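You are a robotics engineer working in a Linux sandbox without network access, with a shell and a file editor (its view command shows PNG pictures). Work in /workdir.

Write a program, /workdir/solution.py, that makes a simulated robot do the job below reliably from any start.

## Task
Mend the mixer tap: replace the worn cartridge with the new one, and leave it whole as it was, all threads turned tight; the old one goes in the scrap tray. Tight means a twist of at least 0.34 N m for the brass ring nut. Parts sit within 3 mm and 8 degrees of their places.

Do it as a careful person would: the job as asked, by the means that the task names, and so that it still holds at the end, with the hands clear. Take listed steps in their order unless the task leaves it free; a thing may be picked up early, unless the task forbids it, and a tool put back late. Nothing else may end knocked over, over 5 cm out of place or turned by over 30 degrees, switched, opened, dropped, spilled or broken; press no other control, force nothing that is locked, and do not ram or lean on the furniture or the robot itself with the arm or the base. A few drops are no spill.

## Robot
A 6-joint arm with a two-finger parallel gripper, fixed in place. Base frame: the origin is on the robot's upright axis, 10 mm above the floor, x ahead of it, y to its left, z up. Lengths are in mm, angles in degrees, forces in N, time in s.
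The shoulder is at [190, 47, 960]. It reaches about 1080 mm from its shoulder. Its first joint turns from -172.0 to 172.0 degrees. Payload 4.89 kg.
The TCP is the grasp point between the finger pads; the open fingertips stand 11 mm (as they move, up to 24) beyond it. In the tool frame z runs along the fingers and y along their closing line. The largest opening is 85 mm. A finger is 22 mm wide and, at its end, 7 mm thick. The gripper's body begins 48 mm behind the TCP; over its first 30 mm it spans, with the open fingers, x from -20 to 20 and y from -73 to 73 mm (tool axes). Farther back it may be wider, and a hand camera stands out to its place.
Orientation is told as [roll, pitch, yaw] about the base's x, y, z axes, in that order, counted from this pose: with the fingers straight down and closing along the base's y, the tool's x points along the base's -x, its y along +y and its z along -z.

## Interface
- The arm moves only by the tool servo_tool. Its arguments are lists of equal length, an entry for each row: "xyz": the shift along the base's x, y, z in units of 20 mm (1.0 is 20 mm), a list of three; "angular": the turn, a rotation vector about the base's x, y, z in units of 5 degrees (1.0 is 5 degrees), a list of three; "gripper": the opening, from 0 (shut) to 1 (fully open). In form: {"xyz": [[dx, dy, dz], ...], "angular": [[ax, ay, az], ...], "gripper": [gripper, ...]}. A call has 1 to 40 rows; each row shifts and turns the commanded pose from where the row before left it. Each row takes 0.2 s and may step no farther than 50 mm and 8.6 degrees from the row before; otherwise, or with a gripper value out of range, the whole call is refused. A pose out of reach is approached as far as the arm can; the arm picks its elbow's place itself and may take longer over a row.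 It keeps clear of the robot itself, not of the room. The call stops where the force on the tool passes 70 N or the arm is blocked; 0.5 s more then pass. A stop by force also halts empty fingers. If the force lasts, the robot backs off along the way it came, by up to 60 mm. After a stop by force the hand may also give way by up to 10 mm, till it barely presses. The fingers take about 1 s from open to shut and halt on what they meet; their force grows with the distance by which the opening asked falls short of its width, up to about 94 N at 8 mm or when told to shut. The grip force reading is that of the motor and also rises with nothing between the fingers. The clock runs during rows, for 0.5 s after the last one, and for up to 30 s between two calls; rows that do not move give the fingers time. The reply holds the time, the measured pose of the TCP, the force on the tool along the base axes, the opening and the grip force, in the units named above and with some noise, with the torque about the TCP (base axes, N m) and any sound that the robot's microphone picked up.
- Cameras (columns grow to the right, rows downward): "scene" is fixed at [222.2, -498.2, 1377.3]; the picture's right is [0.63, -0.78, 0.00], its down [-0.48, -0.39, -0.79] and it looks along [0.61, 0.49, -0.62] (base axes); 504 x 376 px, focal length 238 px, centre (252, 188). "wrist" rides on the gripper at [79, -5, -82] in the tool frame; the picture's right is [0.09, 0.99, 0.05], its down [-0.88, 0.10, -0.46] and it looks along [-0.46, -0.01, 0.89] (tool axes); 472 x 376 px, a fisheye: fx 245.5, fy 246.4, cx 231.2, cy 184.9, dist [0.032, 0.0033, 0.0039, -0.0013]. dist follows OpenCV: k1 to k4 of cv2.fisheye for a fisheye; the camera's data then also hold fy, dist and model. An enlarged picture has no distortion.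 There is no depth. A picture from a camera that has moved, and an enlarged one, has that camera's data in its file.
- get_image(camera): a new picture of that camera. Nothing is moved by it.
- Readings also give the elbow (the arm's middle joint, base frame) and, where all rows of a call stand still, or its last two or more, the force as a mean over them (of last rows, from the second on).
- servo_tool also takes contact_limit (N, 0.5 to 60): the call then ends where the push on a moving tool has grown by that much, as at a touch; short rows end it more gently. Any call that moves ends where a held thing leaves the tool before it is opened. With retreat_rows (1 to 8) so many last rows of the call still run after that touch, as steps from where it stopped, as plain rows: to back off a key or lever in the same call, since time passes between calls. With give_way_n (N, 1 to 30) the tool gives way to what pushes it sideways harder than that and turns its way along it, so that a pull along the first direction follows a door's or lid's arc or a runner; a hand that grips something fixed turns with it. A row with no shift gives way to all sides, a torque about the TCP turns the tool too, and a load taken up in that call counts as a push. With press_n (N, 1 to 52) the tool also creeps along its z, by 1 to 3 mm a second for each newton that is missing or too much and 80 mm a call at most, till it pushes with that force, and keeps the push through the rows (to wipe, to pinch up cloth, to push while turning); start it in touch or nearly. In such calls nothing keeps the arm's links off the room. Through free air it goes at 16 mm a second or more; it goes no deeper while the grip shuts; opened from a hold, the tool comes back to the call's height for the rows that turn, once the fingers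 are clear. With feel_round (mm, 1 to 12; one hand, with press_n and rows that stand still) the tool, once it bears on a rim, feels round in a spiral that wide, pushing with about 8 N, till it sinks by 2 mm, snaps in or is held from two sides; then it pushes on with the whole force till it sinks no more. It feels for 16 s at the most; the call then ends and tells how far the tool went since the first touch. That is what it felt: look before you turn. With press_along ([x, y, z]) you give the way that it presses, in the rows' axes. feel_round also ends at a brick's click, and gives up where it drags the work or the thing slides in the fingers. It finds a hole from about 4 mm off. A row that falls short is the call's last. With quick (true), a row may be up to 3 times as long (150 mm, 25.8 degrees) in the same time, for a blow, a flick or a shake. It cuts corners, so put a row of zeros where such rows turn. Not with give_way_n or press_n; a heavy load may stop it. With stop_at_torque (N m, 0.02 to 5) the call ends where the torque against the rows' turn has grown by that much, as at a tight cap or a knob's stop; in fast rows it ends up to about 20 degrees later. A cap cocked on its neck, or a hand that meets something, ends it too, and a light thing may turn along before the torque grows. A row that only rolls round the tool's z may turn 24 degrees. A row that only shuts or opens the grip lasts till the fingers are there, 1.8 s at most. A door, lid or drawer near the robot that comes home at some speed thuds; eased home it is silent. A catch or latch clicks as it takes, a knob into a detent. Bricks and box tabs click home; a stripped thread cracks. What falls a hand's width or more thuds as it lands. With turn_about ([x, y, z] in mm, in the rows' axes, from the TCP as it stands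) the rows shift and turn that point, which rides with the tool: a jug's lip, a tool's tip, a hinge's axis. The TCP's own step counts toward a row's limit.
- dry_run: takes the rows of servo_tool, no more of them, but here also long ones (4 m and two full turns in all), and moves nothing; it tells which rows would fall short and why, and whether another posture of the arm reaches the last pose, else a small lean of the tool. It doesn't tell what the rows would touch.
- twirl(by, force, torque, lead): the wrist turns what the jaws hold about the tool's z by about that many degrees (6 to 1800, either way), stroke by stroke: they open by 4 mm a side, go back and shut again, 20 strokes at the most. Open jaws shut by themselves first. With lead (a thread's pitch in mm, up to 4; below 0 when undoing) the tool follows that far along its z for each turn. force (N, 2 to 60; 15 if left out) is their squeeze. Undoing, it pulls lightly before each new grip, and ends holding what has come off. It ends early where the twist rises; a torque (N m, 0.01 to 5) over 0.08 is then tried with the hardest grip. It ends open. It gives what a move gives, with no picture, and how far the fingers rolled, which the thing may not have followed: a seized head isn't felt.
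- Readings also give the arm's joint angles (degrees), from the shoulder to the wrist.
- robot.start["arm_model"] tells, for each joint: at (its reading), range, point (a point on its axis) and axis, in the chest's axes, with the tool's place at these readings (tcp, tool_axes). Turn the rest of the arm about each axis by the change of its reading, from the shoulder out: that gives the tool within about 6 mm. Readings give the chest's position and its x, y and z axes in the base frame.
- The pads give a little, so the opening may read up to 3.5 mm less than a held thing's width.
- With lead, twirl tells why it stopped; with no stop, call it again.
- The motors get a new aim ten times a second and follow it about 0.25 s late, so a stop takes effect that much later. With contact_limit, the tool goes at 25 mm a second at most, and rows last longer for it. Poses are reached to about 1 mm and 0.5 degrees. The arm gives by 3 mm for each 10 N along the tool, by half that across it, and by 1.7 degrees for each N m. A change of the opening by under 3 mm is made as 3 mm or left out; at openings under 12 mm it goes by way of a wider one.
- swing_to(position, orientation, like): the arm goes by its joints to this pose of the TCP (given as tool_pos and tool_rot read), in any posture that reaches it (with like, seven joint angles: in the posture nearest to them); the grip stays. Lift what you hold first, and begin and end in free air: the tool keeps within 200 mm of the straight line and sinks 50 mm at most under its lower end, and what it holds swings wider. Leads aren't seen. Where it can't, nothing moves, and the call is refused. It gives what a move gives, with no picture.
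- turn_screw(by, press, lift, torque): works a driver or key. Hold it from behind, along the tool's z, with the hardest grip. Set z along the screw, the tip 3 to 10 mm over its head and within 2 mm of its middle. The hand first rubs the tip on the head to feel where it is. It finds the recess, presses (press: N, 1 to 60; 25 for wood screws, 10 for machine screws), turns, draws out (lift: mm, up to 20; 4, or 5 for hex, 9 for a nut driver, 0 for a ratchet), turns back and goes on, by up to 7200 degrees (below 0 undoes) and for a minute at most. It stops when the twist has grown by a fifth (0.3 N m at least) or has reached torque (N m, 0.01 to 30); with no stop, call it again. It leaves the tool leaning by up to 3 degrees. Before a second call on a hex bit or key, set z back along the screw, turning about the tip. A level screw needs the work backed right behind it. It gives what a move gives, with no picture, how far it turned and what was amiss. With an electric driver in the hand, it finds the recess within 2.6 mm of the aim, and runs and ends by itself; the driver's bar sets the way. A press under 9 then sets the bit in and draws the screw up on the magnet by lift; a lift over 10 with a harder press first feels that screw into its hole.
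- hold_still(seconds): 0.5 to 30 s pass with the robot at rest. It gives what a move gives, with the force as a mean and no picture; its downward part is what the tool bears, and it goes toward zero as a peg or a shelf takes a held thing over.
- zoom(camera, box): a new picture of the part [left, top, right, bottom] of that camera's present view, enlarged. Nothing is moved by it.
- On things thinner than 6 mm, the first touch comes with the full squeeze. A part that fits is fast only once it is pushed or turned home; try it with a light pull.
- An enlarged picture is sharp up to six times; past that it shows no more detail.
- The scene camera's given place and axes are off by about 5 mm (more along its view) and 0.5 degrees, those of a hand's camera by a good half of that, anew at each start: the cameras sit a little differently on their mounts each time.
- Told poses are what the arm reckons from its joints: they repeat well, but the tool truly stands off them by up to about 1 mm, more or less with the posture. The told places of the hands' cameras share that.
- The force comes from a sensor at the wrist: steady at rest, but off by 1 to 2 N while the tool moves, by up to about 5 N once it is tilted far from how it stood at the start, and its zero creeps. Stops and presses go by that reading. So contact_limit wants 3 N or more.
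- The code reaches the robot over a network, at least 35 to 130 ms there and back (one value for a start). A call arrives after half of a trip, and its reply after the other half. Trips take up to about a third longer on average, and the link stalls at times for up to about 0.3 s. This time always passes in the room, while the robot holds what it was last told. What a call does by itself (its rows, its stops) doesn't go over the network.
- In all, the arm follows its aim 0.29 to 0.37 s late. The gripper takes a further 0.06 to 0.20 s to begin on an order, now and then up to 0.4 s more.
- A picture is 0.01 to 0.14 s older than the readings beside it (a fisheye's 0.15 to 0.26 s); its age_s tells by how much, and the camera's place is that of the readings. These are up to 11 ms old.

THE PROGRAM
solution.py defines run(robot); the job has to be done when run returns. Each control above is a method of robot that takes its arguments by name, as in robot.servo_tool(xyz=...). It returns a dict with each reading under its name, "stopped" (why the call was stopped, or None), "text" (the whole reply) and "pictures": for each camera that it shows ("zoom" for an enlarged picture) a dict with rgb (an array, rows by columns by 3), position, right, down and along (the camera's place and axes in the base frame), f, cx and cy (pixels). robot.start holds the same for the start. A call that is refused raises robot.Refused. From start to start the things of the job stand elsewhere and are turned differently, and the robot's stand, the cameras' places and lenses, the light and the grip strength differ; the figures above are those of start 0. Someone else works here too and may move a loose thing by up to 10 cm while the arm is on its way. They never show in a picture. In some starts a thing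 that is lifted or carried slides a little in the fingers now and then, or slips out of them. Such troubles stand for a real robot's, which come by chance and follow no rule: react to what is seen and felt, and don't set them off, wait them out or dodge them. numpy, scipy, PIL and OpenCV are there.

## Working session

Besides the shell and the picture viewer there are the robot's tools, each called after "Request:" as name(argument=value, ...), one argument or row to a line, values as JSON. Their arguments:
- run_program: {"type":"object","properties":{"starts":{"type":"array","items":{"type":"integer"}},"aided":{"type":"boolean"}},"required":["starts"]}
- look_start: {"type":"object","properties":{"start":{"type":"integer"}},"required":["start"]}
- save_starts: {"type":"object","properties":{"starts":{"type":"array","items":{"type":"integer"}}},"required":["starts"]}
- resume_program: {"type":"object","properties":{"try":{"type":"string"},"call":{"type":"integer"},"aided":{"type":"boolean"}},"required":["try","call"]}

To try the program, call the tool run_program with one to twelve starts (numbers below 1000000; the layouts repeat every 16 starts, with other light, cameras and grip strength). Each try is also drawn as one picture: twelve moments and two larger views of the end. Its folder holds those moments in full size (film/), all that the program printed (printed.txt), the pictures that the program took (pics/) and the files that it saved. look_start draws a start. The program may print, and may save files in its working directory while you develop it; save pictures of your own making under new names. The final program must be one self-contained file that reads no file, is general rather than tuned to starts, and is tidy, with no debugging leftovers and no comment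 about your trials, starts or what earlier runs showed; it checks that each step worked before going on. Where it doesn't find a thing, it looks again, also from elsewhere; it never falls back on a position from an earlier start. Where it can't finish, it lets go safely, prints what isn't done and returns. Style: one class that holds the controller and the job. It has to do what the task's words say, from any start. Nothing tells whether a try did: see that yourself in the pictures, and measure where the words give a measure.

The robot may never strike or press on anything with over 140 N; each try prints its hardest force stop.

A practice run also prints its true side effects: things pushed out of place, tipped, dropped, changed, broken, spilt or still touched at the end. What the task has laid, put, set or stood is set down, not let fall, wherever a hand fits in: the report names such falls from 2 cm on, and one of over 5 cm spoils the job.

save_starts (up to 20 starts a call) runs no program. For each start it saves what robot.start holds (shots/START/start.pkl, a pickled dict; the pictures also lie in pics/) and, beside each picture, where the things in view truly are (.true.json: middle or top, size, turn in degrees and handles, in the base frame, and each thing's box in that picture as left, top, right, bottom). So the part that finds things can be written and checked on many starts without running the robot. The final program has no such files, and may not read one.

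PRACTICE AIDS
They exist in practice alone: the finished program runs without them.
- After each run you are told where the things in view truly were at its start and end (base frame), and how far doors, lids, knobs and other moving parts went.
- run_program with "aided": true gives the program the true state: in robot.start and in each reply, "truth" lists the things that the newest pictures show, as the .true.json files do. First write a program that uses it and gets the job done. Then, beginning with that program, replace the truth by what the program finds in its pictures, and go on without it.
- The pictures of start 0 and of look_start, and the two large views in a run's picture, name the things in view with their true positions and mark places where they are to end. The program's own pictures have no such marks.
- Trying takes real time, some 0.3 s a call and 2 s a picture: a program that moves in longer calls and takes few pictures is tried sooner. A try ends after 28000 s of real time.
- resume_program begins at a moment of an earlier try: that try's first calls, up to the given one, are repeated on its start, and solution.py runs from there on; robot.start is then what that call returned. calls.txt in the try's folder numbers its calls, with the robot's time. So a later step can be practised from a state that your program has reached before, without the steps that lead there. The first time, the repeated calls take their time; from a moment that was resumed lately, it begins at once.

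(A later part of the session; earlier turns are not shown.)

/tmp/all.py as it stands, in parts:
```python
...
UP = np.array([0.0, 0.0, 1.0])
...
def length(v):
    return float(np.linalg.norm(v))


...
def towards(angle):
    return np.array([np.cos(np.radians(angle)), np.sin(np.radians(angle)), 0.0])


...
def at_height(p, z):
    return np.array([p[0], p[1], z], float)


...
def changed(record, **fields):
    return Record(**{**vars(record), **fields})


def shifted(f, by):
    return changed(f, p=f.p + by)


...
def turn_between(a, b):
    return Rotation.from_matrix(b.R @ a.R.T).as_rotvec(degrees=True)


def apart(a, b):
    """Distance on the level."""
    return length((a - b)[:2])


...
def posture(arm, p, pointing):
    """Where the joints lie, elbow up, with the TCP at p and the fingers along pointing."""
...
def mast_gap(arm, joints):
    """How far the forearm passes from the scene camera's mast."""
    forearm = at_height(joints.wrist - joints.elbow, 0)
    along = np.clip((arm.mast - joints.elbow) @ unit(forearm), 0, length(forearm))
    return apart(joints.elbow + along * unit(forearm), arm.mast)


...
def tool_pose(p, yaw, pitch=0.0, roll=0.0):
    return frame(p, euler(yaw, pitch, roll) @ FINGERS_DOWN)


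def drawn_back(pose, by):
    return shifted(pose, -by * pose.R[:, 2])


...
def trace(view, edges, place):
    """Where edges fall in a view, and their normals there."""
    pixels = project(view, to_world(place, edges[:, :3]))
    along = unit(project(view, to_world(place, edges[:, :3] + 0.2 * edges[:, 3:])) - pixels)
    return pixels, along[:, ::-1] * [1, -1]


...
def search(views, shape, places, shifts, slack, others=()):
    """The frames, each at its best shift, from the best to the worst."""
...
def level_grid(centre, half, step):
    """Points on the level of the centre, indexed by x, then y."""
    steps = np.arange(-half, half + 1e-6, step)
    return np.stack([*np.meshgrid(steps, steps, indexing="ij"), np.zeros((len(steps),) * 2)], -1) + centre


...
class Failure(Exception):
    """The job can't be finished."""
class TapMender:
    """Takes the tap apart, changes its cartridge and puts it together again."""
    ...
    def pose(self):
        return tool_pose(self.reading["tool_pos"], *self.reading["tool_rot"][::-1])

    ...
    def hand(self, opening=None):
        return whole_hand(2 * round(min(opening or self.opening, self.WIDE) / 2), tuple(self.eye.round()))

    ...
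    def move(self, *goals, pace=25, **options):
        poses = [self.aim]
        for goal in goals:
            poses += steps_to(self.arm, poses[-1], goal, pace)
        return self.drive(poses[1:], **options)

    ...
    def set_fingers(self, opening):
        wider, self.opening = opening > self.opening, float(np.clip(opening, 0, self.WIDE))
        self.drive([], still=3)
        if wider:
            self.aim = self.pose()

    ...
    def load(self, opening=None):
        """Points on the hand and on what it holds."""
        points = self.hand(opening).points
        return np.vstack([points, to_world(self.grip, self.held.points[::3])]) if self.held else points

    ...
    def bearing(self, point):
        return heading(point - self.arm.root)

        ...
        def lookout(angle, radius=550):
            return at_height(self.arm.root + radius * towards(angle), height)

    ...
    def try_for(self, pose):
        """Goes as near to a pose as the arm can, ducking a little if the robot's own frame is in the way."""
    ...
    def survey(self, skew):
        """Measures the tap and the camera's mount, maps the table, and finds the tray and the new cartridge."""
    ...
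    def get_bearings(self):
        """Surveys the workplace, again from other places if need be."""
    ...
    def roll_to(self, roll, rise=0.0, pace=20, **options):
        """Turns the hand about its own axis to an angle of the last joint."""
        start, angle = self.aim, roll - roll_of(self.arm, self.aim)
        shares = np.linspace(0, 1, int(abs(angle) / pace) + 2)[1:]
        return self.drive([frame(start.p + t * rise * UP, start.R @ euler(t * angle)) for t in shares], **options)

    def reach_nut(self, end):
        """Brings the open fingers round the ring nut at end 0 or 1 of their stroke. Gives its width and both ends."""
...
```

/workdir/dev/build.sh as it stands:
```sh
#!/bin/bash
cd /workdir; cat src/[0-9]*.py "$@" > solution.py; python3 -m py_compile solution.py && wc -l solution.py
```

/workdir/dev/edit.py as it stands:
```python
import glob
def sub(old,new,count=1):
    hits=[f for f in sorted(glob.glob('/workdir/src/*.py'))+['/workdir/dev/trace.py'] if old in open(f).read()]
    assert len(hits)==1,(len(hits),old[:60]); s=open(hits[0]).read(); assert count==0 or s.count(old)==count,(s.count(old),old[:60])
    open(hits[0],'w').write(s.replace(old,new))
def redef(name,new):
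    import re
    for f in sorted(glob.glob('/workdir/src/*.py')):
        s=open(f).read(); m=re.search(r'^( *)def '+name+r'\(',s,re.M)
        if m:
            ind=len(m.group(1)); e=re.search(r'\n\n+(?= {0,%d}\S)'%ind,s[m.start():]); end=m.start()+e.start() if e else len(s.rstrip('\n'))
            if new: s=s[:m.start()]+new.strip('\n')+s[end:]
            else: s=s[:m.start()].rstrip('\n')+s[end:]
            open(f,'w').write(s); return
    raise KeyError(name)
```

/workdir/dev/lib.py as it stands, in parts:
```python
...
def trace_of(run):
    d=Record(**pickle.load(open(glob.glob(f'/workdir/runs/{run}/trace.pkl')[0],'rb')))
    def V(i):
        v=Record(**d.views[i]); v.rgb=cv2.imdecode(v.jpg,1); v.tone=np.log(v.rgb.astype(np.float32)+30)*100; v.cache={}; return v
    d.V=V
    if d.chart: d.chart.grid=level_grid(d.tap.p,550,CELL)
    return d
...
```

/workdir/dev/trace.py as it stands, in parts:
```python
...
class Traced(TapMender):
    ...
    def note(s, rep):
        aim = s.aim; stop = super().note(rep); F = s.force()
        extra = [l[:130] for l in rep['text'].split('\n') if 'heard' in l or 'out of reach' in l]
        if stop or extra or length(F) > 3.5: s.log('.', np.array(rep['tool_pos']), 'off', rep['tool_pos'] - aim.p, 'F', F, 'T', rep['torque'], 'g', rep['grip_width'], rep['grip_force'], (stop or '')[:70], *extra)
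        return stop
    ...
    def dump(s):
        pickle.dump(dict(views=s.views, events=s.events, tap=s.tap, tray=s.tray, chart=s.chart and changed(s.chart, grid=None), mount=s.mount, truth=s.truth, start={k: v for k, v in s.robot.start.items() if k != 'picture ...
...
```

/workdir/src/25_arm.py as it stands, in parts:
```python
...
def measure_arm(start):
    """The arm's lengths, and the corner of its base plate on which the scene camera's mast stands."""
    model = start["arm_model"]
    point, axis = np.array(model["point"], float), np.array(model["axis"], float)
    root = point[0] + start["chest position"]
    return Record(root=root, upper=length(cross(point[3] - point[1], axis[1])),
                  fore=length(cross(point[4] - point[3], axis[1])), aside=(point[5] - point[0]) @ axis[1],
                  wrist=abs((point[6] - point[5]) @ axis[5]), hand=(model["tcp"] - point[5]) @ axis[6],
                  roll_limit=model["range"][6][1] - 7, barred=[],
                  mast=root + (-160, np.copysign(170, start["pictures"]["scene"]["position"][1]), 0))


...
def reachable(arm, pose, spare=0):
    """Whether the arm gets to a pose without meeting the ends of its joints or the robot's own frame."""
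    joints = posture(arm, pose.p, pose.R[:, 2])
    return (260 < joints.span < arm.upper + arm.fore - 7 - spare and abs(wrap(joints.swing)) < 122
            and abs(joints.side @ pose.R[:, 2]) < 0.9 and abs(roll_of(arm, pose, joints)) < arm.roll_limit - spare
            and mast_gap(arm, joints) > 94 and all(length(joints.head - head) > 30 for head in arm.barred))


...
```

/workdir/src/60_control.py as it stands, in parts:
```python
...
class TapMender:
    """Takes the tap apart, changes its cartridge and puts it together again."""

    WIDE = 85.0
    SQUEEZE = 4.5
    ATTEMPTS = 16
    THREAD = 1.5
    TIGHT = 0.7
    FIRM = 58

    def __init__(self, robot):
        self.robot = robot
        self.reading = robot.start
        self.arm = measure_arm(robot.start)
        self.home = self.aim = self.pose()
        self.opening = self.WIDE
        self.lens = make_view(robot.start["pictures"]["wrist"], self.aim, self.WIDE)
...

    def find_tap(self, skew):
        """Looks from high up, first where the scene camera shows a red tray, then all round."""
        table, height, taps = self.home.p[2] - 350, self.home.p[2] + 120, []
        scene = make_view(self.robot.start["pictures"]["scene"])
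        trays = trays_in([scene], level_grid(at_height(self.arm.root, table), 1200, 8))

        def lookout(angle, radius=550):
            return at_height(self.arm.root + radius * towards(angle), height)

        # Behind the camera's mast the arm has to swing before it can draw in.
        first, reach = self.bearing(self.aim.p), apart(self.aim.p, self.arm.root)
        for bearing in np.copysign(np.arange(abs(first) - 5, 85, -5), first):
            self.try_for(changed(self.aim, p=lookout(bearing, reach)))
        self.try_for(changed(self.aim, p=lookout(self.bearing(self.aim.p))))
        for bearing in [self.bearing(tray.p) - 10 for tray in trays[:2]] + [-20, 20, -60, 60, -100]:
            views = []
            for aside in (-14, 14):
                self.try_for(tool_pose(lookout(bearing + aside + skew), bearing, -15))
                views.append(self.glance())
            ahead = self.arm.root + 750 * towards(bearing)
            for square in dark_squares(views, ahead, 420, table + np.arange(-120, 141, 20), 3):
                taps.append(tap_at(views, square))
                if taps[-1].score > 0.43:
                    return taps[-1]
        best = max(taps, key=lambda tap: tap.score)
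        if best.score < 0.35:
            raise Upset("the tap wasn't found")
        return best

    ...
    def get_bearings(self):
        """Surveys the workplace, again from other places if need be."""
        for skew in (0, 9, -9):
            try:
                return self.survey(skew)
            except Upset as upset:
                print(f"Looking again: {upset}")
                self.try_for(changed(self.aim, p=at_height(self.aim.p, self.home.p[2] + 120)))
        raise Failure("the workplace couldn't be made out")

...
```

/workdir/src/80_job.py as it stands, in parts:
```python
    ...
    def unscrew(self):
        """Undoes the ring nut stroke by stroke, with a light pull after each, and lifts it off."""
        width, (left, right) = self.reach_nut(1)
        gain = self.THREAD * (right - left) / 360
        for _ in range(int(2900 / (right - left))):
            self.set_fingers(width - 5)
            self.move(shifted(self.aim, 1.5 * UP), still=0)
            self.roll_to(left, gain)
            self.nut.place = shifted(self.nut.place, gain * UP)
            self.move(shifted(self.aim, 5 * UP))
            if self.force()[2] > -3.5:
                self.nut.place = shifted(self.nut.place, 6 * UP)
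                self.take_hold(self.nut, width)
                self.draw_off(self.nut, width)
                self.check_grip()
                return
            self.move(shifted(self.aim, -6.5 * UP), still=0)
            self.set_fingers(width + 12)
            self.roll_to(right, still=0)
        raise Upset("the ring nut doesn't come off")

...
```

```bash
cd /workdir; awk '$1>=88 && $1<=166 || $1>=248 && $1<=372' runs/030_start85/log.txt | cut -c1-175 | head -120; grep 'inspect ring nut' runs/030_start85/log.txt | cut -c1-140
```

```text
  88     = search_round <[ 721.4 -155.4  647.3] t0 y-2 s0.87>
  88    = inspect dome True <[ 721.4 -155.4  647.3] t0 y-2 s0.87> v31 ERR [-0.6  0.6  1.2] tilt 0/0 yaw -2
  88  = take_off True
  88  take_off ring nut
  88   find ring nut
  93     = search_tap <[ 850.6 -224.9  723.8] t1 y-1 s0.83>
  93    = inspect ring nut True <[ 850.8 -224.9  723.8] t0 y-1 s0.83> v33 ERR [-0.2  0.1  0.3] tilt 0/0 yaw 0
  93   = proud -0.4
  93   unscrew
  93    = stroke [-155 155]
 100    = touch_down 0.9
 103    . [ 851.  -225.   749.6] off [ 0.   0.  -1.8] F [-0.3  0.2 -5.6] T [-0.07, 0.0, 0.02] g 42.9 30.0 
 104    . [ 850.8 -225.   750.5] off [-0.2  0.  -5.9] F [  1.5  -0.6 -16.1] T [0.03, 0.03, 0.03] g 42.9 30.7 
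 105    . [ 850.8 -225.   750.8] off [-0.2  0.   0.9] F [-3.8  1.5 -5.7] T [0.02, 0.14, 0.03] g 42.9 29.9 
 110    . [ 851.3 -225.2  751.6] off [ 0.5 -0.2 -1.9] F [ 0.8 -0.3 -5.8] T [0.06, 0.02, 0.01] g 42.9 21.7 
 111    . [ 851.4 -225.2  751.8] off [ 0.6 -0.2 -6.7] F [  1.5  -1.5 -16.7] T [0.14, 0.03, 0.03] g 42.9 21.3 
 112    . [ 851.4 -225.1  752.1] off [ 0.6 -0.1  0.1] F [-4.3  0.8 -6.1] T [0.21, 0.18, 0.03] g 42.9 20.8 
 117    . [ 851.1 -225.1  753.4] off [-0.3  0.  -1.5] F [-0.1 -0.3 -5.6] T [0.06, 0.02, 0.01] g 42.3 23.3 
 118    . [ 851.1 -225.1  753.4] off [-0.3  0.  -6.5] F [  0.9  -0.8 -15.2] T [0.05, -0.02, 0.03] g 42.3 23.6 
 119    . [ 851.1 -225.1  753.4] off [-0.3  0.   0. ] F [-3.9  0.9 -5.7] T [0.12, 0.1, 0.01] g 42.3 23.4 
 123    . [ 851.2 -225.   753.4] off [ 0.1  0.1 -1.5] F [ 3.2  1.  -2. ] T [0.19, 0.13, 0.01] g 42.9 26.8 
 128    . [ 851.4 -225.8  783.9] off [ 0.3 -0.4 -5.5] F [-0.  -1.2  0.7] T [0.21, 0.02, 0.0] g 38.1 0.0 stopped in row 6: the held thing left the tool; the commanded pose is 
 128    !! unscrew stopped in row 6: the held thing left the tool; the commanded pose is now the measured one
 128   !! take_off stopped in row 6: the held thing left the tool; the commanded pose is now the measured one
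 128  recover
 131  take_off ring nut
 131   find ring nut
 136     = search_tap <[ 851.  -224.8  728.9] t1 y-0 s0.81>
 136    = inspect ring nut True <[ 851.1 -224.6  728.9] t0 y-0 s0.81> v35 ERR [-0.9  0.4  2.4] tilt 0/0 yaw 6
 136   = proud 4.7
 136   unscrew
 136    = stroke [-155 155]
 142    = touch_down 0.6
 151    = check_grip ring nut 2.3 <[ 849.7 -224.3  788.8] t2 y-0 s0.81> v37 ERR [-1.   0.5  0.3] tilt 2/1 yaw -3
 151   set_down
 153    = check_grip ring nut 0.6 <[735.9  14.2 663.6] t0 y-9 s0.78> v38 ERR [-1.2  0.3  1.1] tilt 0/1 yaw -3
 158     . [736.7  14.9 673.7] off [ 0.3 -0.   8.3] F [-1.   0.3  0.3] T [0.03, -0.04, 0.01] g 42.9 21.3 stopped in row 9: the force on the tool changed by as much as was aske
 158    = touch_down 8.3
 161  = take_off False
 161  take_off ring nut
 161   find ring nut
 166     = search_round <[737.1  14.5 647.8] t0 y-9 s0.82>
 166    = inspect ring nut True <[737.1  14.5 647.8] t0 y-9 s0.82> v39 ERR [0.1 0.5 1.4] tilt 0/0 yaw -2
 166  = take_off True
 166  scrap
 248     = search_tap <[ 850.8 -224.9  709.5] t0 y-1 s0.82>
 248    = inspect new cartridge True <[ 851.  -224.9  709.5] t0 y-1 s0.82> v55 ERR [-0.   0.1  0.7] tilt 0/0 yaw 1
 248   = proud -0.7
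 248  = put_on True
 248  put_on ring nut
 248   find ring nut
 253     = search_round <[737.   14.5 647.8] t0 y-9 s0.82>
 253    = inspect ring nut True <[737.   14.5 647.8] t0 y-9 s0.82> v57 ERR [-0.   0.5  1.4] tilt 0/0 yaw -2
 253   = proud inf
 253   offer ring nut
 253    pick_up ring nut f
 253     = choose_grasp [<[737.   14.5 672.6] t180 y171> 58.9]
 255     = recheck ring nut True <[737.   14.4 647.8] t0 y-9 s0.89> v59 ERR [-0.   0.4  1.4] tilt 0/0 yaw -2
 257     = touch_down 0.2
 260     = check_grip ring nut 1.5 <[737.6  14.  660.5] t1 y-9 s0.79> v60 ERR [ 0.4 -0.   0. ] tilt 1/0 yaw -2
 262    = check_grip ring nut 0.8 <[ 851.3 -224.7  797.8] t0 y-31 s0.84> v61 ERR [0.3 0.4 0.4] tilt 0/1 yaw -2
 267    = touch_down 0.9
 268    = check_grip ring nut 0.7 <[ 851.  -224.8  769.4] t0 y-31 s0.74> v62 ERR [0.  0.2 1. ] tilt 0/1 yaw -2
 271    = touch_down 1.5
 273    . [ 851.6 -225.   752.8] off [ 0.8 -0.3  3.1] F [-2.9 -0.   7.9] T [0.21, 0.17, 0.01] g 42.9 23.0 
 274    . [ 851.6 -225.   752.7] off [ 1.  -0.3  4. ] F [-3.4  0.1  9.6] T [0.2, 0.12, 0.03] g 42.9 23.3 
 275    . [ 851.6 -225.   752.6] off [ 1.3 -0.3  4.9] F [-0.8 -1.2  9.7] T [0.17, 0.08, 0.02] g 42.9 23.4 
 276    . [ 851.5 -224.9  752. ] off [ 1.2 -0.2  5.3] F [-1.  -1.1 10.3] T [0.18, 0.08, 0.02] g 42.9 22.6 
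 280  = put_on False
 280  put_on ring nut
 280   find ring nut
 285     = search_tap <[ 850.9 -225.1  727.6] t1 y-1 s0.80>
 285    = inspect ring nut True <[ 850.9 -225.1  727.6] t0 y-1 s0.80> v63 ERR [-0.1 -0.1  1.2] tilt 0/0 yaw -2
 285   = proud 3.4
 285   screw_on
 285    = stroke [-155 155]
 291    = touch_down 1.2
 294    . [ 850.5 -224.9  751.4] off [-0.5  0.1  1.8] F [-2.1 -2.5  1.5] T [0.08, 0.01, 0.02] g 42.3 20.7 
 295    . [ 850.5 -224.9  751.4] off [-0.5  0.1  1.8] F [-2.2 -2.5  1.7] T [0.1, -0.03, 0.01] g 42.3 20.9 
 299    . [ 850.5 -224.6  753.3] off [-0.3 -0.5  1.9] F [-1.9  0.6  3.9] T [0.04, 0.05, 0.0] g 42.9 20.2 
 300    . [ 850.5 -225.   751.9] off [-0.3 -0.9  1.8] F [-2.1 -2.1  2.6] T [0.07, 0.09, 0.02] g 42.9 19.6 
 301    . [ 850.5 -225.   751.9] off [-0.3 -0.9  1.8] F [-2.6 -1.9  3.1] T [0.06, 0.03, 0.02] g 42.9 19.9 
 312    . [ 850.8 -223.7  752.2] off [-0.1  0.4  1.8] F [ 0.8 -0.8  0.9] T [0.12, 0.1, -0.24] g 42.0 19.7 stopped in row 5: the torque grew by the amount asked; the commanded 
 319    . [ 850.9 -224.5  751.3] off [ 0.2 -0.1  1.8] F [-0.9 -0.3  0.4] T [0.1, -0.04, -0.17] g 42.9 21.9 stopped in row 3: the torque grew by the amount asked; the commanded
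 325    . [ 851.  -224.4  752.2] off [0.  0.  1.6] F [-1.7  0.8  3.4] T [0.03, -0.01, 0.03] g 42.9 19.5 
 326    . [ 850.5 -224.4  751.9] off [-0.5  0.   2.6] F [-0.5  0.8  0.4] T [-0.01, 0.07, -0.19] g 42.9 21.2 stopped in row 2: the torque grew by the amount asked; the commande
 333    . [ 850.7 -224.5  751.2] off [0.  0.  1.9] F [-0.7 -0.6  1. ] T [0.13, 0.03, -0.22] g 42.9 20.5 stopped in row 2: the torque grew by the amount asked; the commanded p
 340    . [ 850.7 -224.6  750.6] off [-0.2  0.3  1.7] F [-0.2 -0.5  0.4] T [0.13, 0.13, -0.21] g 42.9 21.6 stopped in row 2: the torque grew by the amount asked; the commanded
 346    . [ 850.9 -224.7  751.3] off [0.  0.  1.5] F [-1.9  0.6  4.8] T [-0.04, 0.14, -0.01] g 42.9 20.6 
 347    . [ 850.8 -224.7  750.7] off [-0.1  0.   2.2] F [-0.8 -0.1  1. ] T [0.1, 0.04, -0.18] g 42.9 21.3 stopped in row 2: the torque grew by the amount asked; the commanded 
 352   = screw_on False
 352  = put_on False
 352  put_on ring nut
 352   find ring nut
 357     = search_tap <[ 850.8 -225.   724. ] t0 y-1 s0.82>
 357    = inspect ring nut True <[ 850.9 -225.   724. ] t0 y-1 s0.82> v65 ERR [-0.1  0.   0.6] tilt 0/0 yaw -1
 357   = proud -0.1
 357   screw_on
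 357    = stroke [-155 155]
 360    = touch_down 0.7
 362    . [ 851.1 -224.9  748.3] off [0.1 0.1 1. ] F [-1.3  0.   3.9] T [0.11, 0.09, -0.06] g 42.9 20.1 
 363    . [ 851.  -224.8  747.8] off [0.  0.2 1.8] F [-0.4 -0.5 -0.3] T [0.12, 0.01, -0.2] g 42.9 20.3 stopped in row 2: the torque grew by the amount asked; the commanded p
 370    . [ 850.7 -224.6  747.2] off [-0.3  0.2  2.1] F [-0.6 -0.1  0.3] T [0.07, 0.02, -0.22] g 42.9 21.5 stopped in row 2: the torque grew by the amount asked; the commanded
  93    = inspect ring nut True <[ 850.8 -224.9  723.8] t0 y-1 s0.83> v33 ERR [-0.2  0.1  0.3] tilt 0/0 yaw 0
 136    = inspect ring nut True <[ 851.1 -224.6  728.9] t0 y-0 s0.81> v35 ERR [-0.9  0.4  2.4] tilt 0/0 yaw 6
 166    = inspect ring nut True <[737.1  14.5 647.8] t0 y-9 s0.82> v39 ERR [0.1 0.5 1.4] tilt 0/0 yaw -2
 253    = inspect ring nut True <[737.   14.5 647.8] t0 y-9 s0.82> v57 ERR [-0.   0.5  1.4] tilt 0/0 yaw -2
 285    = inspect ring nut True <[ 850.9 -225.1  727.6] t0 y-1 s0.80> v63 ERR [-0.1 -0.1  1.2] tilt 0/0 yaw -2
 357    = inspect ring nut True <[ 850.9 -225.   724. ] t0 y-1 s0.82> v65 ERR [-0.1  0.   0.6] tilt 0/0 yaw -1
 429    = inspect ring nut True <[ 851.  -225.1  724. ] t0 y-1 s0.84> v67 ERR [ 0.  -0.1  0.6] tilt 0/0 yaw 2
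 504    = inspect ring nut True <[ 850.9 -225.2  724.2] t0 y-1 s0.83> v69 ERR [-0.1 -0.2  0.7] tilt 0/0 yaw 4
 579    = inspect ring nut True <[ 850.9 -224.9  723.9] t0 y-1 s0.80> v71 ERR [-0.1  0.1  0.4] tilt 0/0 yaw 6
 653    = inspect ring nut True <[ 850.9 -225.   724.2] t0 y-1 s0.84> v73 ERR [-0.1 -0.   0.8] tilt 0/0 yaw 7
 726    = inspect ring nut True <[ 850.9 -225.   723.7] t0 y-1 s0.82> v75 ERR [-0.1 -0.   0.2] tilt 0/0 yaw -6
 802    = inspect ring nut True <[ 850.7 -225.2  723.9] t0 y-1 s0.83> v77 ERR [-0.3 -0.2  0.5] tilt 0/0 yaw -4
 875    = inspect ring nut True <[ 850.8 -225.   724. ] t0 y-1 s0.88> v79 ERR [-0.2  0.   0.6] tilt 0/0 yaw -3
 919    = inspect ring nut True <[ 851.  -225.1  723.5] t0 y-1 s0.85> v81 ERR [-0.  -0.1  0.1] tilt 0/0 yaw -2
```

```bash
cd /workdir && sed -n '310,320p' runs/030_start85/calls.txt; grep -o 'g [0-9.]* [0-9.]*' runs/030_start85/log.txt | awk '{print $3}' | sort -n | tail -1; cat > dev/tw.py <<'E'

def run(robot):
    def show(tag, r): print(tag, r['tool_pos'], r['tool_rot'][2], 'F', r['ft_force'], 'T', r['torque'], r['grip_width'], r['grip_force'], (r['stopped'] or '')[:50])
    def rows(n, g, dz=0.0, a=0.0, **k): return robot.servo_tool(xyz=[[0, 0, dz / 20]] * n, angular=[[0, 0, a / 5]] * n, gripper=[g / 85] * n, **k)
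    r = robot.twirl(by=40, force=40, torque=0.7, lead=1.5); print(r['text'][:330]); show('twirl', r)
    rows(3, 58)
    r = robot.twirl(by=40, force=40, torque=0.5, lead=1.5); print(r['text'][:330]); show('twirl', r)
    rows(3, 58)
    for g in (41, 38, 0):
        show(f'grip {g}', rows(4, g))
        for k in range(6): show('  turn', robot.servo_tool(xyz=[[0, 0, 0]] * 4, angular=[[0, 0, -0.3]] * 2 + [[0, 0, 0]] * 2, gripper=[g / 85] * 4))
        rows(3, 58); rows(3, 58, a=6)
E
dev/build.sh dev/tw.py
```

```text
310 622.9 s servo_tool
311 623.8 s servo_tool
312 625.4 s servo_tool
313 626.9 s servo_tool
314 629.2 s servo_tool
315 636.6 s twirl
316 638.3 s servo_tool
317 640.0 s servo_tool
318 640.9 s servo_tool
319 641.8 s servo_tool
320 643.3 s servo_tool
35.9
2045 solution.py
```

Request:
resume_program(
  try="030_start85",
  call=314,
  aided=true,
)

```text
start 85: the program ran to its end; ended at 695 s after 31 calls; force stops 0; side effects: the hand isn't clear of tp nut; picture: runs/031_start85/film.png
truly, at the start (base frame, mm): new cartridge middle [978.0, -161.0, 682.0], turned -79.0 degrees; chrome dome middle [851.0, -225.0, 737.0], turned -91.0 degrees; tap lever middle [822.0, -225.0, 776.0], turned -91.0 degrees; scrap top [886.0, -11.0, 650.0], turned -68.0 degrees
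truly, at the end (base frame, mm): new cartridge middle [851.0, -225.0, 744.0], turned -92.0 degrees; brass ring nut middle [851.0, -225.0, 736.0], turned 103.0 degrees; chrome dome middle [722.0, -156.0, 665.0], turned -90.0 degrees; tap lever middle [742.0, -79.0, 662.0], turned -91.0 degrees; worn cartridge middle [889.0, -10.0, 686.0], turned -74.0 degrees; scrap top [886.0, -11.0, 650.0], turned -68.0 degrees; scrap tray middle [886.0, -11.0, 660.0], turned -68.0 degrees; leaflet middle [1122.0, -225.0, 769.0], turned -95.0 degrees
, 59.0, 118.2, 90.2, 20.1]
elbow: [393.1, -149.0, 1177.9]
chest position: [-0.1, 0.0, 960.0]
chest ax
twirl [850.5, -224.8, 752.5] -45.3 F [0.6, -0.3, -0.8] T [0.05, 0.08, -0.01] 63.9 0.1 
clock: 652.7
tool_pos: [850.7, -224.7, 752.5]
tool_rot: [0.0, -0.2, -64.1]
ft_force: [0.6, -0.2, -1.3]
mean force: [0.59, -0.32, -1.12]
torque: [0.04, 0.08, -0.02]
grip_width: 63.6
grip_force: 0.1
joint angles: [-25.2, 59.1, 0.0, 58.9, 118.1, 90.2, 38.9]
elbow: [393.1, -149.0, 1177.9]
chest position: [-0.1, 0.0, 960.0]
chest axe
twirl [850.7, -224.7, 752.5] -64.1 F [0.6, -0.2, -1.3] T [0.04, 0.08, -0.02] 63.6 0.1 the twist at the wrist rose to the torque asked fo
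grip 41 [850.7, -224.7, 752.5] -64.1 F [0.4, -0.4, -1.2] T [0.06, 0.06, -0.01] 42.0 5.1 
  turn [850.6, -224.7, 752.6] -66.8 F [1.5, -0.8, -0.1] T [0.09, 0.08, 0.26] 42.3 17.4 
  turn [850.6, -224.6, 752.5] -69.9 F [0.6, 0.0, 1.0] T [-0.03, 0.09, 0.24] 42.9 17.9 
  turn [850.7, -224.5, 752.5] -73.0 F [1.4, -0.6, 0.6] T [0.06, 0.18, 0.22] 42.9 18.4 
  turn [850.7, -224.4, 752.4] -76.2 F [0.3, -0.4, 0.1] T [0.05, 0.12, 0.13] 42.9 18.9 
  turn [850.7, -224.4, 752.4] -79.2 F [0.4, -0.3, 0.7] T [0.04, -0.04, 0.14] 42.9 18.0 
  turn [850.8, -224.3, 752.4] -82.3 F [-0.1, -0.4, -0.4] T [0.11, -0.05, 0.04] 42.9 17.8 
grip 38 [851.0, -224.8, 752.2] -64.2 F [-0.2, -0.8, 0.2] T [0.23, -0.03, -0.04] 42.0 21.2 
  turn [851.0, -224.6, 752.2] -66.8 F [1.1, -0.6, 0.4] T [0.07, 0.18, 0.35] 42.3 21.9 
  turn [851.0, -224.6, 752.2] -69.8 F [-0.3, -0.2, 1.1] T [0.05, -0.03, 0.32] 42.9 22.7 
  turn [851.0, -224.5, 752.1] -72.7 F [1.7, -0.5, 0.0] T [0.05, 0.19, 0.27] 42.9 24.0 
  turn [851.0, -224.5, 752.1] -75.9 F [-0.2, -0.3, 0.4] T [0.09, 0.11, 0.16] 42.9 23.4 
  turn [851.0, -224.4, 752.1] -79.1 F [0.4, 0.0, 1.0] T [0.03, 0.1, 0.12] 42.9 23.0 
  turn [851.1, -224.4, 752.0] -82.0 F [0.3, 0.9, 0.1] T [-0.08, -0.06, 0.11] 42.9 22.3 
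grip 0 [850.8, -224.4, 752.1] -64.2 F [0.9, -0.4, -0.1] T [0.04, -0.33, 0.05] 42.3 35.6 
  turn [850.8, -224.3, 752.1] -66.3 F [0.3, -0.5, -0.4] T [0.14, -0.14, 0.58] 42.3 35.7 
  turn [850.8, -224.2, 752.1] -69.4 F [1.0, 0.1, -0.1] T [0.04, -0.05, 0.51] 42.9 36.2 
  turn [850.9, -224.1, 752.1] -72.5 F [0.0, -1.2, 0.9] T [0.19, 0.14, 0.41] 42.9 35.4 
  turn [850.9, -224.0, 752.0] -75.7 F [1.0, -0.7, 0.5] T [0.13, 0.35, 0.2] 42.9 35.8 
  turn [851.0, -224.4, 752.0] -78.6 F [0.9, -0.6, -0.9] T [0.0, -0.23, 0.24] 42.9 35.4 
  turn [851.0, -224.2, 752.0] -82.0 F [0.5, -0.4, 0.4] T [0.12, 0.1, 0.2] 42.9 36.2
```

```bash
cd /workdir && cat > /tmp/e.py <<'E'
exec(open('/workdir/dev/edit.py').read())
sub("    TIGHT = 0.7\n","    TORQUES = (0.65, 0.55, 0.47, 0.41, 0.37)\n")
redef('screw_on','''
    def tighten(self, width, roll):
        """Twists the ring nut as hard as the pads hold. Gives whether one of the torques that make it tight came."""
        for torque in self.TORQUES:
            self.roll_to(roll)
            self.note(self.robot.twirl(by=40, force=40, torque=torque, lead=self.THREAD))
            tight, self.aim = "torque asked for" in self.reading["text"], self.pose()
            self.set_fingers(width + 12)
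            if tight:
                return True
        return False

    def screw_on(self):
        """Runs the ring nut down its thread and tightens it. Gives whether it is tight."""
        width, (left, right) = self.reach_nut(0)
        gain, tight = self.THREAD * (right - left) / 360, False
        for _ in range(0, 2400, right - left):
            self.set_fingers(width - 4)
            self.move(shifted(self.aim, -1.5 * UP), still=0)
            snug = self.roll_to(right, -gain, pace=8, stop_at_torque=0.2)
            self.set_fingers(width + 12)
            tight = snug and self.tighten(width, (left + right) / 2 - 20)
            if tight:
                break
            self.roll_to(left, 0 if snug else 1.5)
        else:
            tight = self.tighten(width, (left + right) / 2 - 20)
        self.move(drawn_back(self.aim, 45), pace=10)
        return tight
''')
sub('''        for _ in range(int(2900 / (right - left))):
            self.set_fingers(width - 5)
''','''        for done in range(0, 3400, right - left):
            self.set_fingers(width - 5 if done < 1600 else 0)
''')
sub('''"""Undoes the ring nut stroke by stroke, with a light pull after each, and lifts it off."""''','''"""Undoes the ring nut, with a light pull after each stroke and a harder grip if it stays, and lifts it off."""''')
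E
python3 /tmp/e.py; dev/build.sh dev/trace.py
```

```text
2115 solution.py
```

Request:
save_starts(
  starts=[179,195,211,227,243,259,275,291,307,323,164,165,166,167,168,169,170,171,172,173],
)

```text
shots/179: start.pkl, pics/000_scene.true.json, pics/000_wrist.true.json
shots/195: start.pkl, pics/000_scene.true.json, pics/000_wrist.true.json
shots/211: start.pkl, pics/000_scene.true.json, pics/000_wrist.true.json
shots/227: start.pkl, pics/000_scene.true.json, pics/000_wrist.true.json
shots/243: start.pkl, pics/000_scene.true.json, pics/000_wrist.true.json
shots/259: start.pkl, pics/000_scene.true.json, pics/000_wrist.true.json
shots/275: start.pkl, pics/000_scene.true.json, pics/000_wrist.true.json
shots/291: start.pkl, pics/000_scene.true.json, pics/000_wrist.true.json
shots/307: start.pkl, pics/000_scene.true.json, pics/000_wrist.true.json
shots/323: start.pkl, pics/000_scene.true.json, pics/000_wrist.true.json
shots/164: start.pkl, pics/000_scene.true.json, pics/000_wrist.true.json
shots/165: start.pkl, pics/000_scene.true.json, pics/000_wrist.true.json
shots/166: start.pkl, pics/000_scene.true.json, pics/000_wrist.true.json
shots/167: start.pkl, pics/000_scene.true.json, pics/000_wrist.true.json
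shots/168: start.pkl, pics/000_scene.true.json, pics/000_wrist.true.json
shots/169: start.pkl, pics/000_scene.true.json, pics/000_wrist.true.json
shots/170: start.pkl, pics/000_scene.true.json, pics/000_wrist.true.json
shots/171: start.pkl, pics/000_scene.true.json, pics/000_wrist.true.json
shots/172: start.pkl, pics/000_scene.true.json, pics/000_wrist.true.json
shots/173: start.pkl, pics/000_scene.true.json, pics/000_wrist.true.json
```

```bash
cd /workdir && cat > dev/postures.py <<'E'
exec(open('/workdir/dev/lib.py').read())
import os
S={}
for f in glob.glob('/workdir/shots/*/start.pkl'): S[int(f.split('/')[-2])]=pickle.load(open(f,'rb'))
for f in glob.glob('/workdir/runs/0*/trace.pkl'):
    n=int(f.split('start')[1].split('/')[0])
    if n not in S:
        st=pickle.load(open(f,'rb'))['start']
        if st['clock']==0: S[n]=st
J=np.array([S[n]['joint angles'] for n in S]); P=np.array([S[n]['tool_pos'] for n in S]); print(len(S),J.min(0),J.max(0),np.ptp([S[n]['tool_rot'] for n in S],axis=0))
print('r',np.percentile(np.hypot(P[:,0]-60,P[:,1]),[0,10,50,90,100]))
for n in sorted(S):
    j=S[n]['joint angles']
    if j[5]<80 or j[0]<-100 or j[0]>30 or n%16==3: print(n,n%16,j,S[n]['tool_pos'],S[n].get('pictures',{}).get('scene',{}).get('position'))
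E
python3 dev/postures.py
```

```text
101 [-137.2  -15.7    0.    19.2   73.9  -90.  -122.5] [ 47.5  51.    0.  130.9 250.2  90.2  47.6] [0.2 0.5 0.7]
r [388.5 416.8 501.1 580.9 797.3]
3 3 [-113.7, 8.6, 0.0, 73.4, 81.9, 89.8, -113.8] [-38.2, -558.6, 1192.5] [ 219.8 -649.5 1622.4]
19 3 [-83.4, -10.4, 0.0, 99.7, 89.3, 90.0, -83.5] [240.6, -397.6, 1141.1] None
20 4 [47.5, 3.4, 0.0, 111.6, 114.8, 90.0, 47.6] [285.4, 444.4, 976.5] None
35 3 [-55.4, 1.2, 0.0, 79.2, 80.5, 90.0, -55.4] [451.6, -332.2, 1207.9] None
51 3 [-114.0, -4.9, 0.0, 93.4, 88.5, 90.0, -114.0] [-2.8, -470.9, 1151.9] None
52 4 [45.3, 5.7, 0.0, 110.6, 116.3, 89.9, 45.3] [311.8, 445.4, 967.7] None
67 3 [-84.5, -5.8, 0.0, 84.1, 78.3, 90.0, -84.5] [235.3, -425.8, 1220.5] None
83 3 [-59.8, 6.5, 0.0, 82.4, 88.7, 90.2, -59.7] [446.4, -399.6, 1147.3] None
84 4 [35.8, 13.8, 0.0, 101.1, 114.9, 90.0, 35.8] [433.4, 434.2, 965.5] None
99 3 [-75.8, -8.7, 0.0, 86.3, 77.7, 90.0, -75.8] [292.6, -373.5, 1221.6] None
115 3 [-87.6, 4.5, 0.0, 79.3, 83.9, 90.0, -87.5] [216.1, -517.4, 1183.6] None
131 3 [-120.9, 46.2, 0.0, 28.2, 74.3, 89.9, -120.9] [-227.4, -741.5, 1117.7] None
147 3 [-122.5, 46.7, 0.0, 27.3, 73.9, 90.0, -122.5] [-249.5, -734.8, 1118.2] None
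163 3 [-137.2, 51.0, 0.0, 19.2, 250.2, -90.0, 42.8] [-288.9, -505.1, 1118.3] None
179 3 [-95.8, -6.2, 0.0, 85.6, 79.4, 90.0, -95.8] [148.7, -450.7, 1213.1] [ 398.7 -501.  1462.7]
195 3 [-55.2, -14.6, 0.0, 100.9, 86.2, 90.0, -55.2] [389.2, -238.5, 1154.9] [ 219.9 -648.9 1622.5]
211 3 [-46.5, 7.9, 0.0, 79.5, 87.4, 90.0, -46.5] [535.9, -306.8, 1156.8] [ 220.5 -649.1 1622.5]
227 3 [-67.9, -9.7, 0.0, 87.6, 77.9, 89.9, -67.9] [339.3, -331.1, 1219.4] [ 219.8 -648.7 1622.6]
243 3 [-88.9, 1.3, 0.0, 82.2, 83.6, 90.0, -88.9] [204.1, -496.9, 1186.9] [ 398.8 -500.1 1462.5]
259 3 [-81.2, -13.2, 0.0, 87.1, 73.9, 90.0, -81.2] [250.4, -354.4, 1240.4] [  51.  -649.3 1622.6]
275 3 [-17.7, 8.7, 0.0, 91.7, 100.3, 90.0, -17.6] [624.3, -39.1, 1067.3] [ 400.  -648.8 1622.6]
291 3 [-93.7, -5.8, 0.0, 81.1, 75.5, 90.0, -93.7] [165.6, -444.8, 1240.1] [  51.2 -649.6 1622.5]
307 3 [-122.2, 46.6, 0.0, 27.4, 74.0, 90.0, -122.2] [-245.6, -736.2, 1117.9] [ 219.3 -649.1 1622.5]
323 3 [-65.7, -4.4, 0.0, 83.9, 79.4, 90.0, -65.6] [368.4, -357.5, 1213.1] [ 220.2 -649.2 1622.4]
```

```bash
cd /workdir; cat > dev/mast.py <<'E'

def run(robot):
    import pickle
    m = TapMender(robot); out = []; cam = np.array(robot.start["pictures"]["scene"]["position"]); c = m.bearing(cam)
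    for r in (400, 500, 600, 700, 780):
        for b in np.arange(c - 42, c + 43, 7):
            if b < -96: continue
            zs = cam[2] - 560 + 12 * np.arange(37); z0 = max(zs[0], 800)
            P = [m.aim, changed(m.aim, p=at_height(m.aim.p, z0)), tool_pose(at_height(m.arm.root + 600 * towards((b + m.bearing(m.aim.p)) / 2), z0), b / 2)] + [tool_pose(at_height(m.arm.root + r * towards(b), z), b) for z in zs]
            rows = list(zip(P, P[1:]))
            try: rep = robot.dry_run(xyz=[((b.p - a.p) / 20).tolist() for a, b in rows], angular=[(turn_between(a, b) / 5).tolist() for a, b in rows], gripper=[1.0] * len(rows))['text']
            except robot.Refused as e: rep = 'REF ' + str(e)
            out.append((r, b, zs, rep))
    pickle.dump((out, cam, m.arm), open('mast.pkl', 'wb'))
E
dev/build.sh dev/mast.py
```

```text
2056 solution.py
```

Request:
run_program(
  starts=[179,259,2,0],
  aided=true,
)

```text
start 179: the program ran to its end; ended at 3 s after 60 calls; force stops 0; side effects: none; picture: runs/033_start179/film.png
truly, at the start (base frame, mm): new cartridge middle [28.0, -814.0, 872.0], turned 175.0 degrees; chrome dome middle [195.0, -736.0, 934.0], turned -140.0 degrees; tap lever middle [173.0, -710.0, 978.0], turned -140.0 degrees; scrap top [405.0, -557.0, 836.0], turned -180.0 degrees
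truly, at the end (base frame, mm): new cartridge middle [28.0, -814.0, 872.0], turned 175.0 degrees; chrome dome middle [195.0, -736.0, 934.0], turned -140.0 degrees; tap lever middle [173.0, -710.0, 978.0], turned -140.0 degrees; scrap top [405.0, -557.0, 836.0], turned -180.0 degrees

start 259: the program ran to its end; ended at 2 s after 35 calls; force stops 0; side effects: none; picture: runs/033_start259/film.png
truly, at the start (base frame, mm): new cartridge middle [28.0, -814.0, 872.0], turned 175.0 degrees; chrome dome middle [195.0, -736.0, 934.0], turned -140.0 degrees; tap lever middle [173.0, -710.0, 978.0], turned -140.0 degrees; scrap top [405.0, -557.0, 836.0], turned -180.0 degrees; hair dye box middle [163.0, -532.0, 921.0], turned 100.0 degrees
truly, at the end (base frame, mm): new cartridge middle [28.0, -814.0, 872.0], turned 175.0 degrees; chrome dome middle [195.0, -736.0, 934.0], turned -140.0 degrees; tap lever middle [173.0, -710.0, 978.0], turned -140.0 degrees; scrap top [405.0, -557.0, 836.0], turned -180.0 degrees; hair dye box middle [163.0, -532.0, 921.0], turned 100.0 degrees

start 2: the program ran to its end; ended at 7 s after 55 calls; force stops 0; side effects: none; picture: runs/033_start2/film.png
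truly, at the start (base frame, mm): new cartridge middle [848.0, -347.0, 776.0], turned -172.0 degrees; chrome dome middle [728.0, -351.0, 839.0], turned -91.0 degrees; tap lever middle [694.0, -350.0, 883.0], turned -91.0 degrees; scrap top [720.0, -43.0, 741.0], turned -82.0 degrees
truly, at the end (base frame, mm): new cartridge middle [848.0, -347.0, 776.0], turned -172.0 degrees; chrome dome middle [728.0, -351.0, 839.0], turned -91.0 degrees; tap lever middle [694.0, -350.0, 883.0], turned -91.0 degrees; scrap top [720.0, -43.0, 741.0], turned -82.0 degrees

start 0: the program ran to its end; ended at 5 s after 50 calls; force stops 0; side effects: none; picture: runs/033_start0/film.png
truly, at the start (base frame, mm): new cartridge middle [933.0, -264.0, 788.0], turned -32.0 degrees; chrome dome middle [888.0, -180.0, 844.0], turned -86.0 degrees; tap lever middle [857.0, -182.0, 883.0], turned -86.0 degrees; scrap top [815.0, 5.0, 756.0], turned -78.0 degrees
truly, at the end (base frame, mm): new cartridge middle [933.0, -264.0, 788.0], turned -32.0 degrees; chrome dome middle [888.0, -180.0, 844.0], turned -86.0 degrees; tap lever middle [857.0, -182.0, 883.0], turned -86.0 degrees; scrap top [815.0, 5.0, 756.0], turned -78.0 degrees
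```

```bash
cd /workdir && dev/build.sh dev/trace.py; cat > /tmp/a.py <<'E'
exec(open('/workdir/dev/lib.py').read())
import re
D=[]
for s in (179,259,2,0):
    out,cam,arm=pickle.load(open(f'/workdir/runs/033_start{s}/mast.pkl','rb')); print(s,cam); rows={}
    for r,b,zs,t in out:
        m=re.search(r'\(row (\d+): ([^;]*)',t); k=int(m.group(1))-3 if m else 99
        c='  ok' if not m else '  ??' if k<1 else '%4d'%(zs[k]-6-cam[2]) if 'body' in m.group(2) else '   r'
        rows.setdefault(r,[]).append(c)
        if m and k>=1 and 'body' in m.group(2): D.append((cam,arm,at_height(arm.root+r*towards(b),zs[k]-6)))
    for r in rows: print(r,' '.join(rows[r]))
pickle.dump(D,open('/tmp/boom.pkl','wb'))
E
python3 /tmp/a.py
```

```text
2115 solution.py
179 [ 398.7 -501.  1462.7]
400   ?? -278 -266 -242 -194   ok   ok   ok   ok   ok   ok   ok
500 -218 -194 -146   ok   ok   ok   ok   ok   ok   ok   ok   ok
600   ok   ok   ok   ok   ok   ok   ok   ok   ok   ok   ok   ok
700    r    r    r    r    r    r    r    r    r    r    r    r
780    r    r    r    r    r    r    r    r    r    r    r    r
259 [  51.  -649.3 1622.6]
400   ?? -410 -386 -362 -350    r    r
500 -362 -278    r    r    r    r    r
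600    r    r    r    r    r    r    r
700    r    r    r    r    r    r    r
780    r    r    r    r    r    r    r
2 [ 400.2 -647.1 1379.7]
400   ?? -158 -134   ok   ok   ok   ok   ok   ok   ok   ok
500 -170   ok   ok   ok   ok   ok   ok   ok   ok   ok   ok
600   ok   ok   ok   ok   ok   ok   ok   ok   ok   ok   ok
700   ok   ok   ok   ok   ok   ok   ok   ok   ok   ok   ok
780    r    r    r    r    r    r    r    r    r    r    r
0 [ 222.2 -498.2 1377.3]
400   ?? -182 -158   ok   ok   ok   ok   ok   ok   ok
500 -170 -146   ok   ok   ok   ok   ok   ok   ok   ok
600   ok   ok   ok   ok   ok   ok   ok   ok   ok   ok
700   ok   ok   ok   ok   ok   ok   ok   ok   ok   ok
780    r    r    r    r    r    r    r    r    r    r
```

```bash
cd /workdir && cat > /tmp/a.py <<'E'
exec(open('/workdir/dev/lib.py').read())
from scipy.optimize import least_squares
D=pickle.load(open('/tmp/boom.pkl','rb')); J=[posture(a,p,-UP) for c,a,p in D]
d=trace_of('027_start67'); arm=D[0][1]
for i in (0,2): v=d.V(i); J.append(posture(arm,v.hand.p,v.hand.R[:,2]))
def dist(j,c):
    ch=np.array([j.head,j.neck,j.wrist,j.elbow]); L=np.vstack([ch[:-1]+t*np.diff(ch,axis=0) for t in np.linspace(0,1,30)])
    return np.linalg.norm(L-c,axis=1).min()
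r=least_squares(lambda x:[dist(j,x[:3])-x[3] for j in J],[-50,-250,1560,100]); print(r.x, r.fun)
for j in J: print('%.0f'%j.swing,j.wrist,j.elbow)
E
python3 /tmp/a.py; grep ' \. \[' runs/030_start163/log.txt | awk '$1>75 && $1<86' | cut -c1-60,150-260
```

```text
[ -74.1   10.3 1368.8  136. ] [-1.5  0.3  0.5 -1.2 -2.4 -1.   3.8  0.1  2.4  1.9 -1.5 -2.7  3.3  0.9  2.7 -2.5 -1.7  1.3 -3.6 -1.1  2.2 -0.1]
-104 [  -4.7 -268.9 1426.8] [  86.1  108.2 1370.3]
-97 [  28.6 -274.8 1438.8] [  72.5  108.7 1370.8]
-90 [  62.3 -276.6 1462.8] [  59.3  104.7 1372. ]
-83 [  96.1 -274.3 1510.8] [  48.3   90.4 1375.2]
-107 [ -48.3 -365.7 1486.8] [  59.2   -2.8 1385. ]
-100 [  -2.9 -376.2 1510.8] [  58.4  -10.1 1384.9]
-93 [  43.4 -381.1 1558.8] [  58.7  -30.6 1383.9]
-103 [  -4.  -269.3 1454.7] [  84.5  103.4 1371.4]
-96 [  29.3 -275.1 1478.7] [  71.2  100.  1372.8]
-89 [  63.  -276.7 1502.7] [  59.    93.6 1374.4]
-82 [  96.8 -274.3 1514.7] [  48.1   88.8 1375.3]
-106 [ -47.4 -366.2 1502.7] [  57.8   -7.5 1384.8]
-99 [  -2.  -376.5 1586.7] [  52.3  -46.6 1382.2]
-103 [  -1.5 -269.9 1463.8] [  83.2  101.6 1371.9]
-96 [  31.8 -275.4 1487.8] [  70.    97.6 1373.4]
-106 [ -44.  -367.2 1451.8] [  61.2    4.4 1384.8]
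-106 [ -14.2 -266.8 1437.3] [  89.3  105.3 1370.5]
-99 [  18.9 -273.9 1461.3] [  75.5  103.5 1371.8]
-109 [ -61.2 -362.  1449.3] [  61.5    4.6 1384.8]
-102 [ -16.2 -374.1 1473.3] [  60.     0.1 1384.8]
-97 [  16.4 -381.2 1558.7] [  56.3  -32.7 1383.7]
-89 [  65.4 -325.3 1541.1] [  59.6   33.7 1383.7]
  77   . [ 283.6 -531.4 1230.8] off [106.3  97.  -27. ] F [0s the arm can: row 1 (row 1: joint 3 at its end (1 is at the shoulder); short by 26.0 mm and 2.0 
  79   . [ 276.8 -537.3 1229.6] off [99.5 91.1 -3.2] F [0.2  the arm can: row 1 (row 1: joint 3 at its end (1 is at the shoulder); short by 19.0 mm and 1.0 
  83   . [ 286.7 -538.3 1221.7] off [-122.8   20.8   69.9] Fs far as the arm can: row 3 (row 3: joint 3 at its end (1 is at the shoulder); short by 13.0 mm and 1.0 
  85  . [ 276.8 -536.7 1231.1] off [ 0.   0.6 -7.2] F [ 0.5 as the arm can: row 1 (row 1: joint 3 at its end (1 is at the shoulder); short by 7.0 mm and 0.0 d
```

```bash
cd /workdir && cat > /tmp/e.py <<'E'
exec(open('/workdir/dev/edit.py').read())
sub('''    """The arm's lengths, and the corner of its base plate on which the scene camera's mast stands."""''','''    """The arm's lengths, and the foot and the top of the mast on its base plate."""''')
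sub('''roll_limit=model["range"][6][1] - 7, barred=[],''','''roll_limit=model["range"][6][1] - 7, barred=[], masthead=root + (-134, 0, 409),''')
sub('''            and mast_gap(arm, joints) > 94 and all(length(joints.head - head) > 30 for head in arm.barred))''','''            and mast_gap(arm, joints) > 94 and length(joints.elbow - arm.masthead) > 145
            and all(length(joints.head - head) > 30 for head in arm.barred))''')
sub('''        def lookout(angle, radius=550):
            return at_height(self.arm.root + radius * towards(angle), height)

        # Behind the camera's mast the arm has to swing before it can draw in.
        first, reach = self.bearing(self.aim.p), apart(self.aim.p, self.arm.root)
        for bearing in np.copysign(np.arange(abs(first) - 5, 85, -5), first):
            self.try_for(changed(self.aim, p=lookout(bearing, reach)))
        self.try_for(changed(self.aim, p=lookout(self.bearing(self.aim.p))))
''','')
sub('''level_grid(at_height(self.arm.root, table), 1200, 8))

''','''level_grid(at_height(self.arm.root, table), 1200, 8))
''')
sub("table, height, taps = self.home.p[2] - 350, self.home.p[2] + 120, []","table, taps = self.home.p[2] - 350, []")
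sub("tool_pose(lookout(bearing + aside + skew), bearing, -15)","tool_pose(self.aloft(bearing + aside + skew), bearing, -15)")
sub('''    def find_tap(self, skew):''','''    def aloft(self, bearing, radius=550):
        return at_height(self.arm.root + radius * towards(bearing), self.home.p[2] + 120)

    def rise(self):
        """Takes the hand high up, with the wrist on top. From behind the mast the arm swings before it draws in."""
        first, radius = self.bearing(self.aim.p), apart(self.aim.p, self.arm.root)
        if self.reading["joint angles"][5] < 0:
            self.turn_wrist_up(float(np.clip(first, -75, 75)))
        else:
            for bearing in np.copysign(np.arange(abs(first) - 5, 85, -5), first):
                self.try_for(changed(self.aim, p=self.aloft(bearing, radius)))
        self.try_for(changed(self.aim, p=self.aloft(self.bearing(self.aim.p))))

    def turn_wrist_up(self, bearing):
        for radius, roll in itertools.product((550, 480, 620), (0, 90, -90)):
            with suppress(self.robot.Refused):
                self.note(self.robot.swing_to(position=self.aloft(bearing, radius).tolist(),
                                              orientation=[0, 0, bearing - roll], like=[bearing, 0, 0, 80, 80, 90, roll]))
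                self.aim = self.pose()
            if self.reading["joint angles"][5] > 0:
                return
        raise Failure("the arm can't be brought into its working posture")

    def find_tap(self, skew):''')
sub('''            try:
                return self.survey(skew)''','''            try:
                self.rise()
                return self.survey(skew)''')
E
python3 /tmp/e.py; cat > dev/only_survey.py <<'E'
def _mend(s):
    s.get_bearings(); print('surveyed', s.reading['joint angles'])
Traced.mend = _mend
E
dev/build.sh dev/trace.py dev/only_survey.py; awk 'length>120{print FILENAME":"FNR": "length}' src/*.py
```

```text
2134 solution.py
src/60_control.py:228: 122
```

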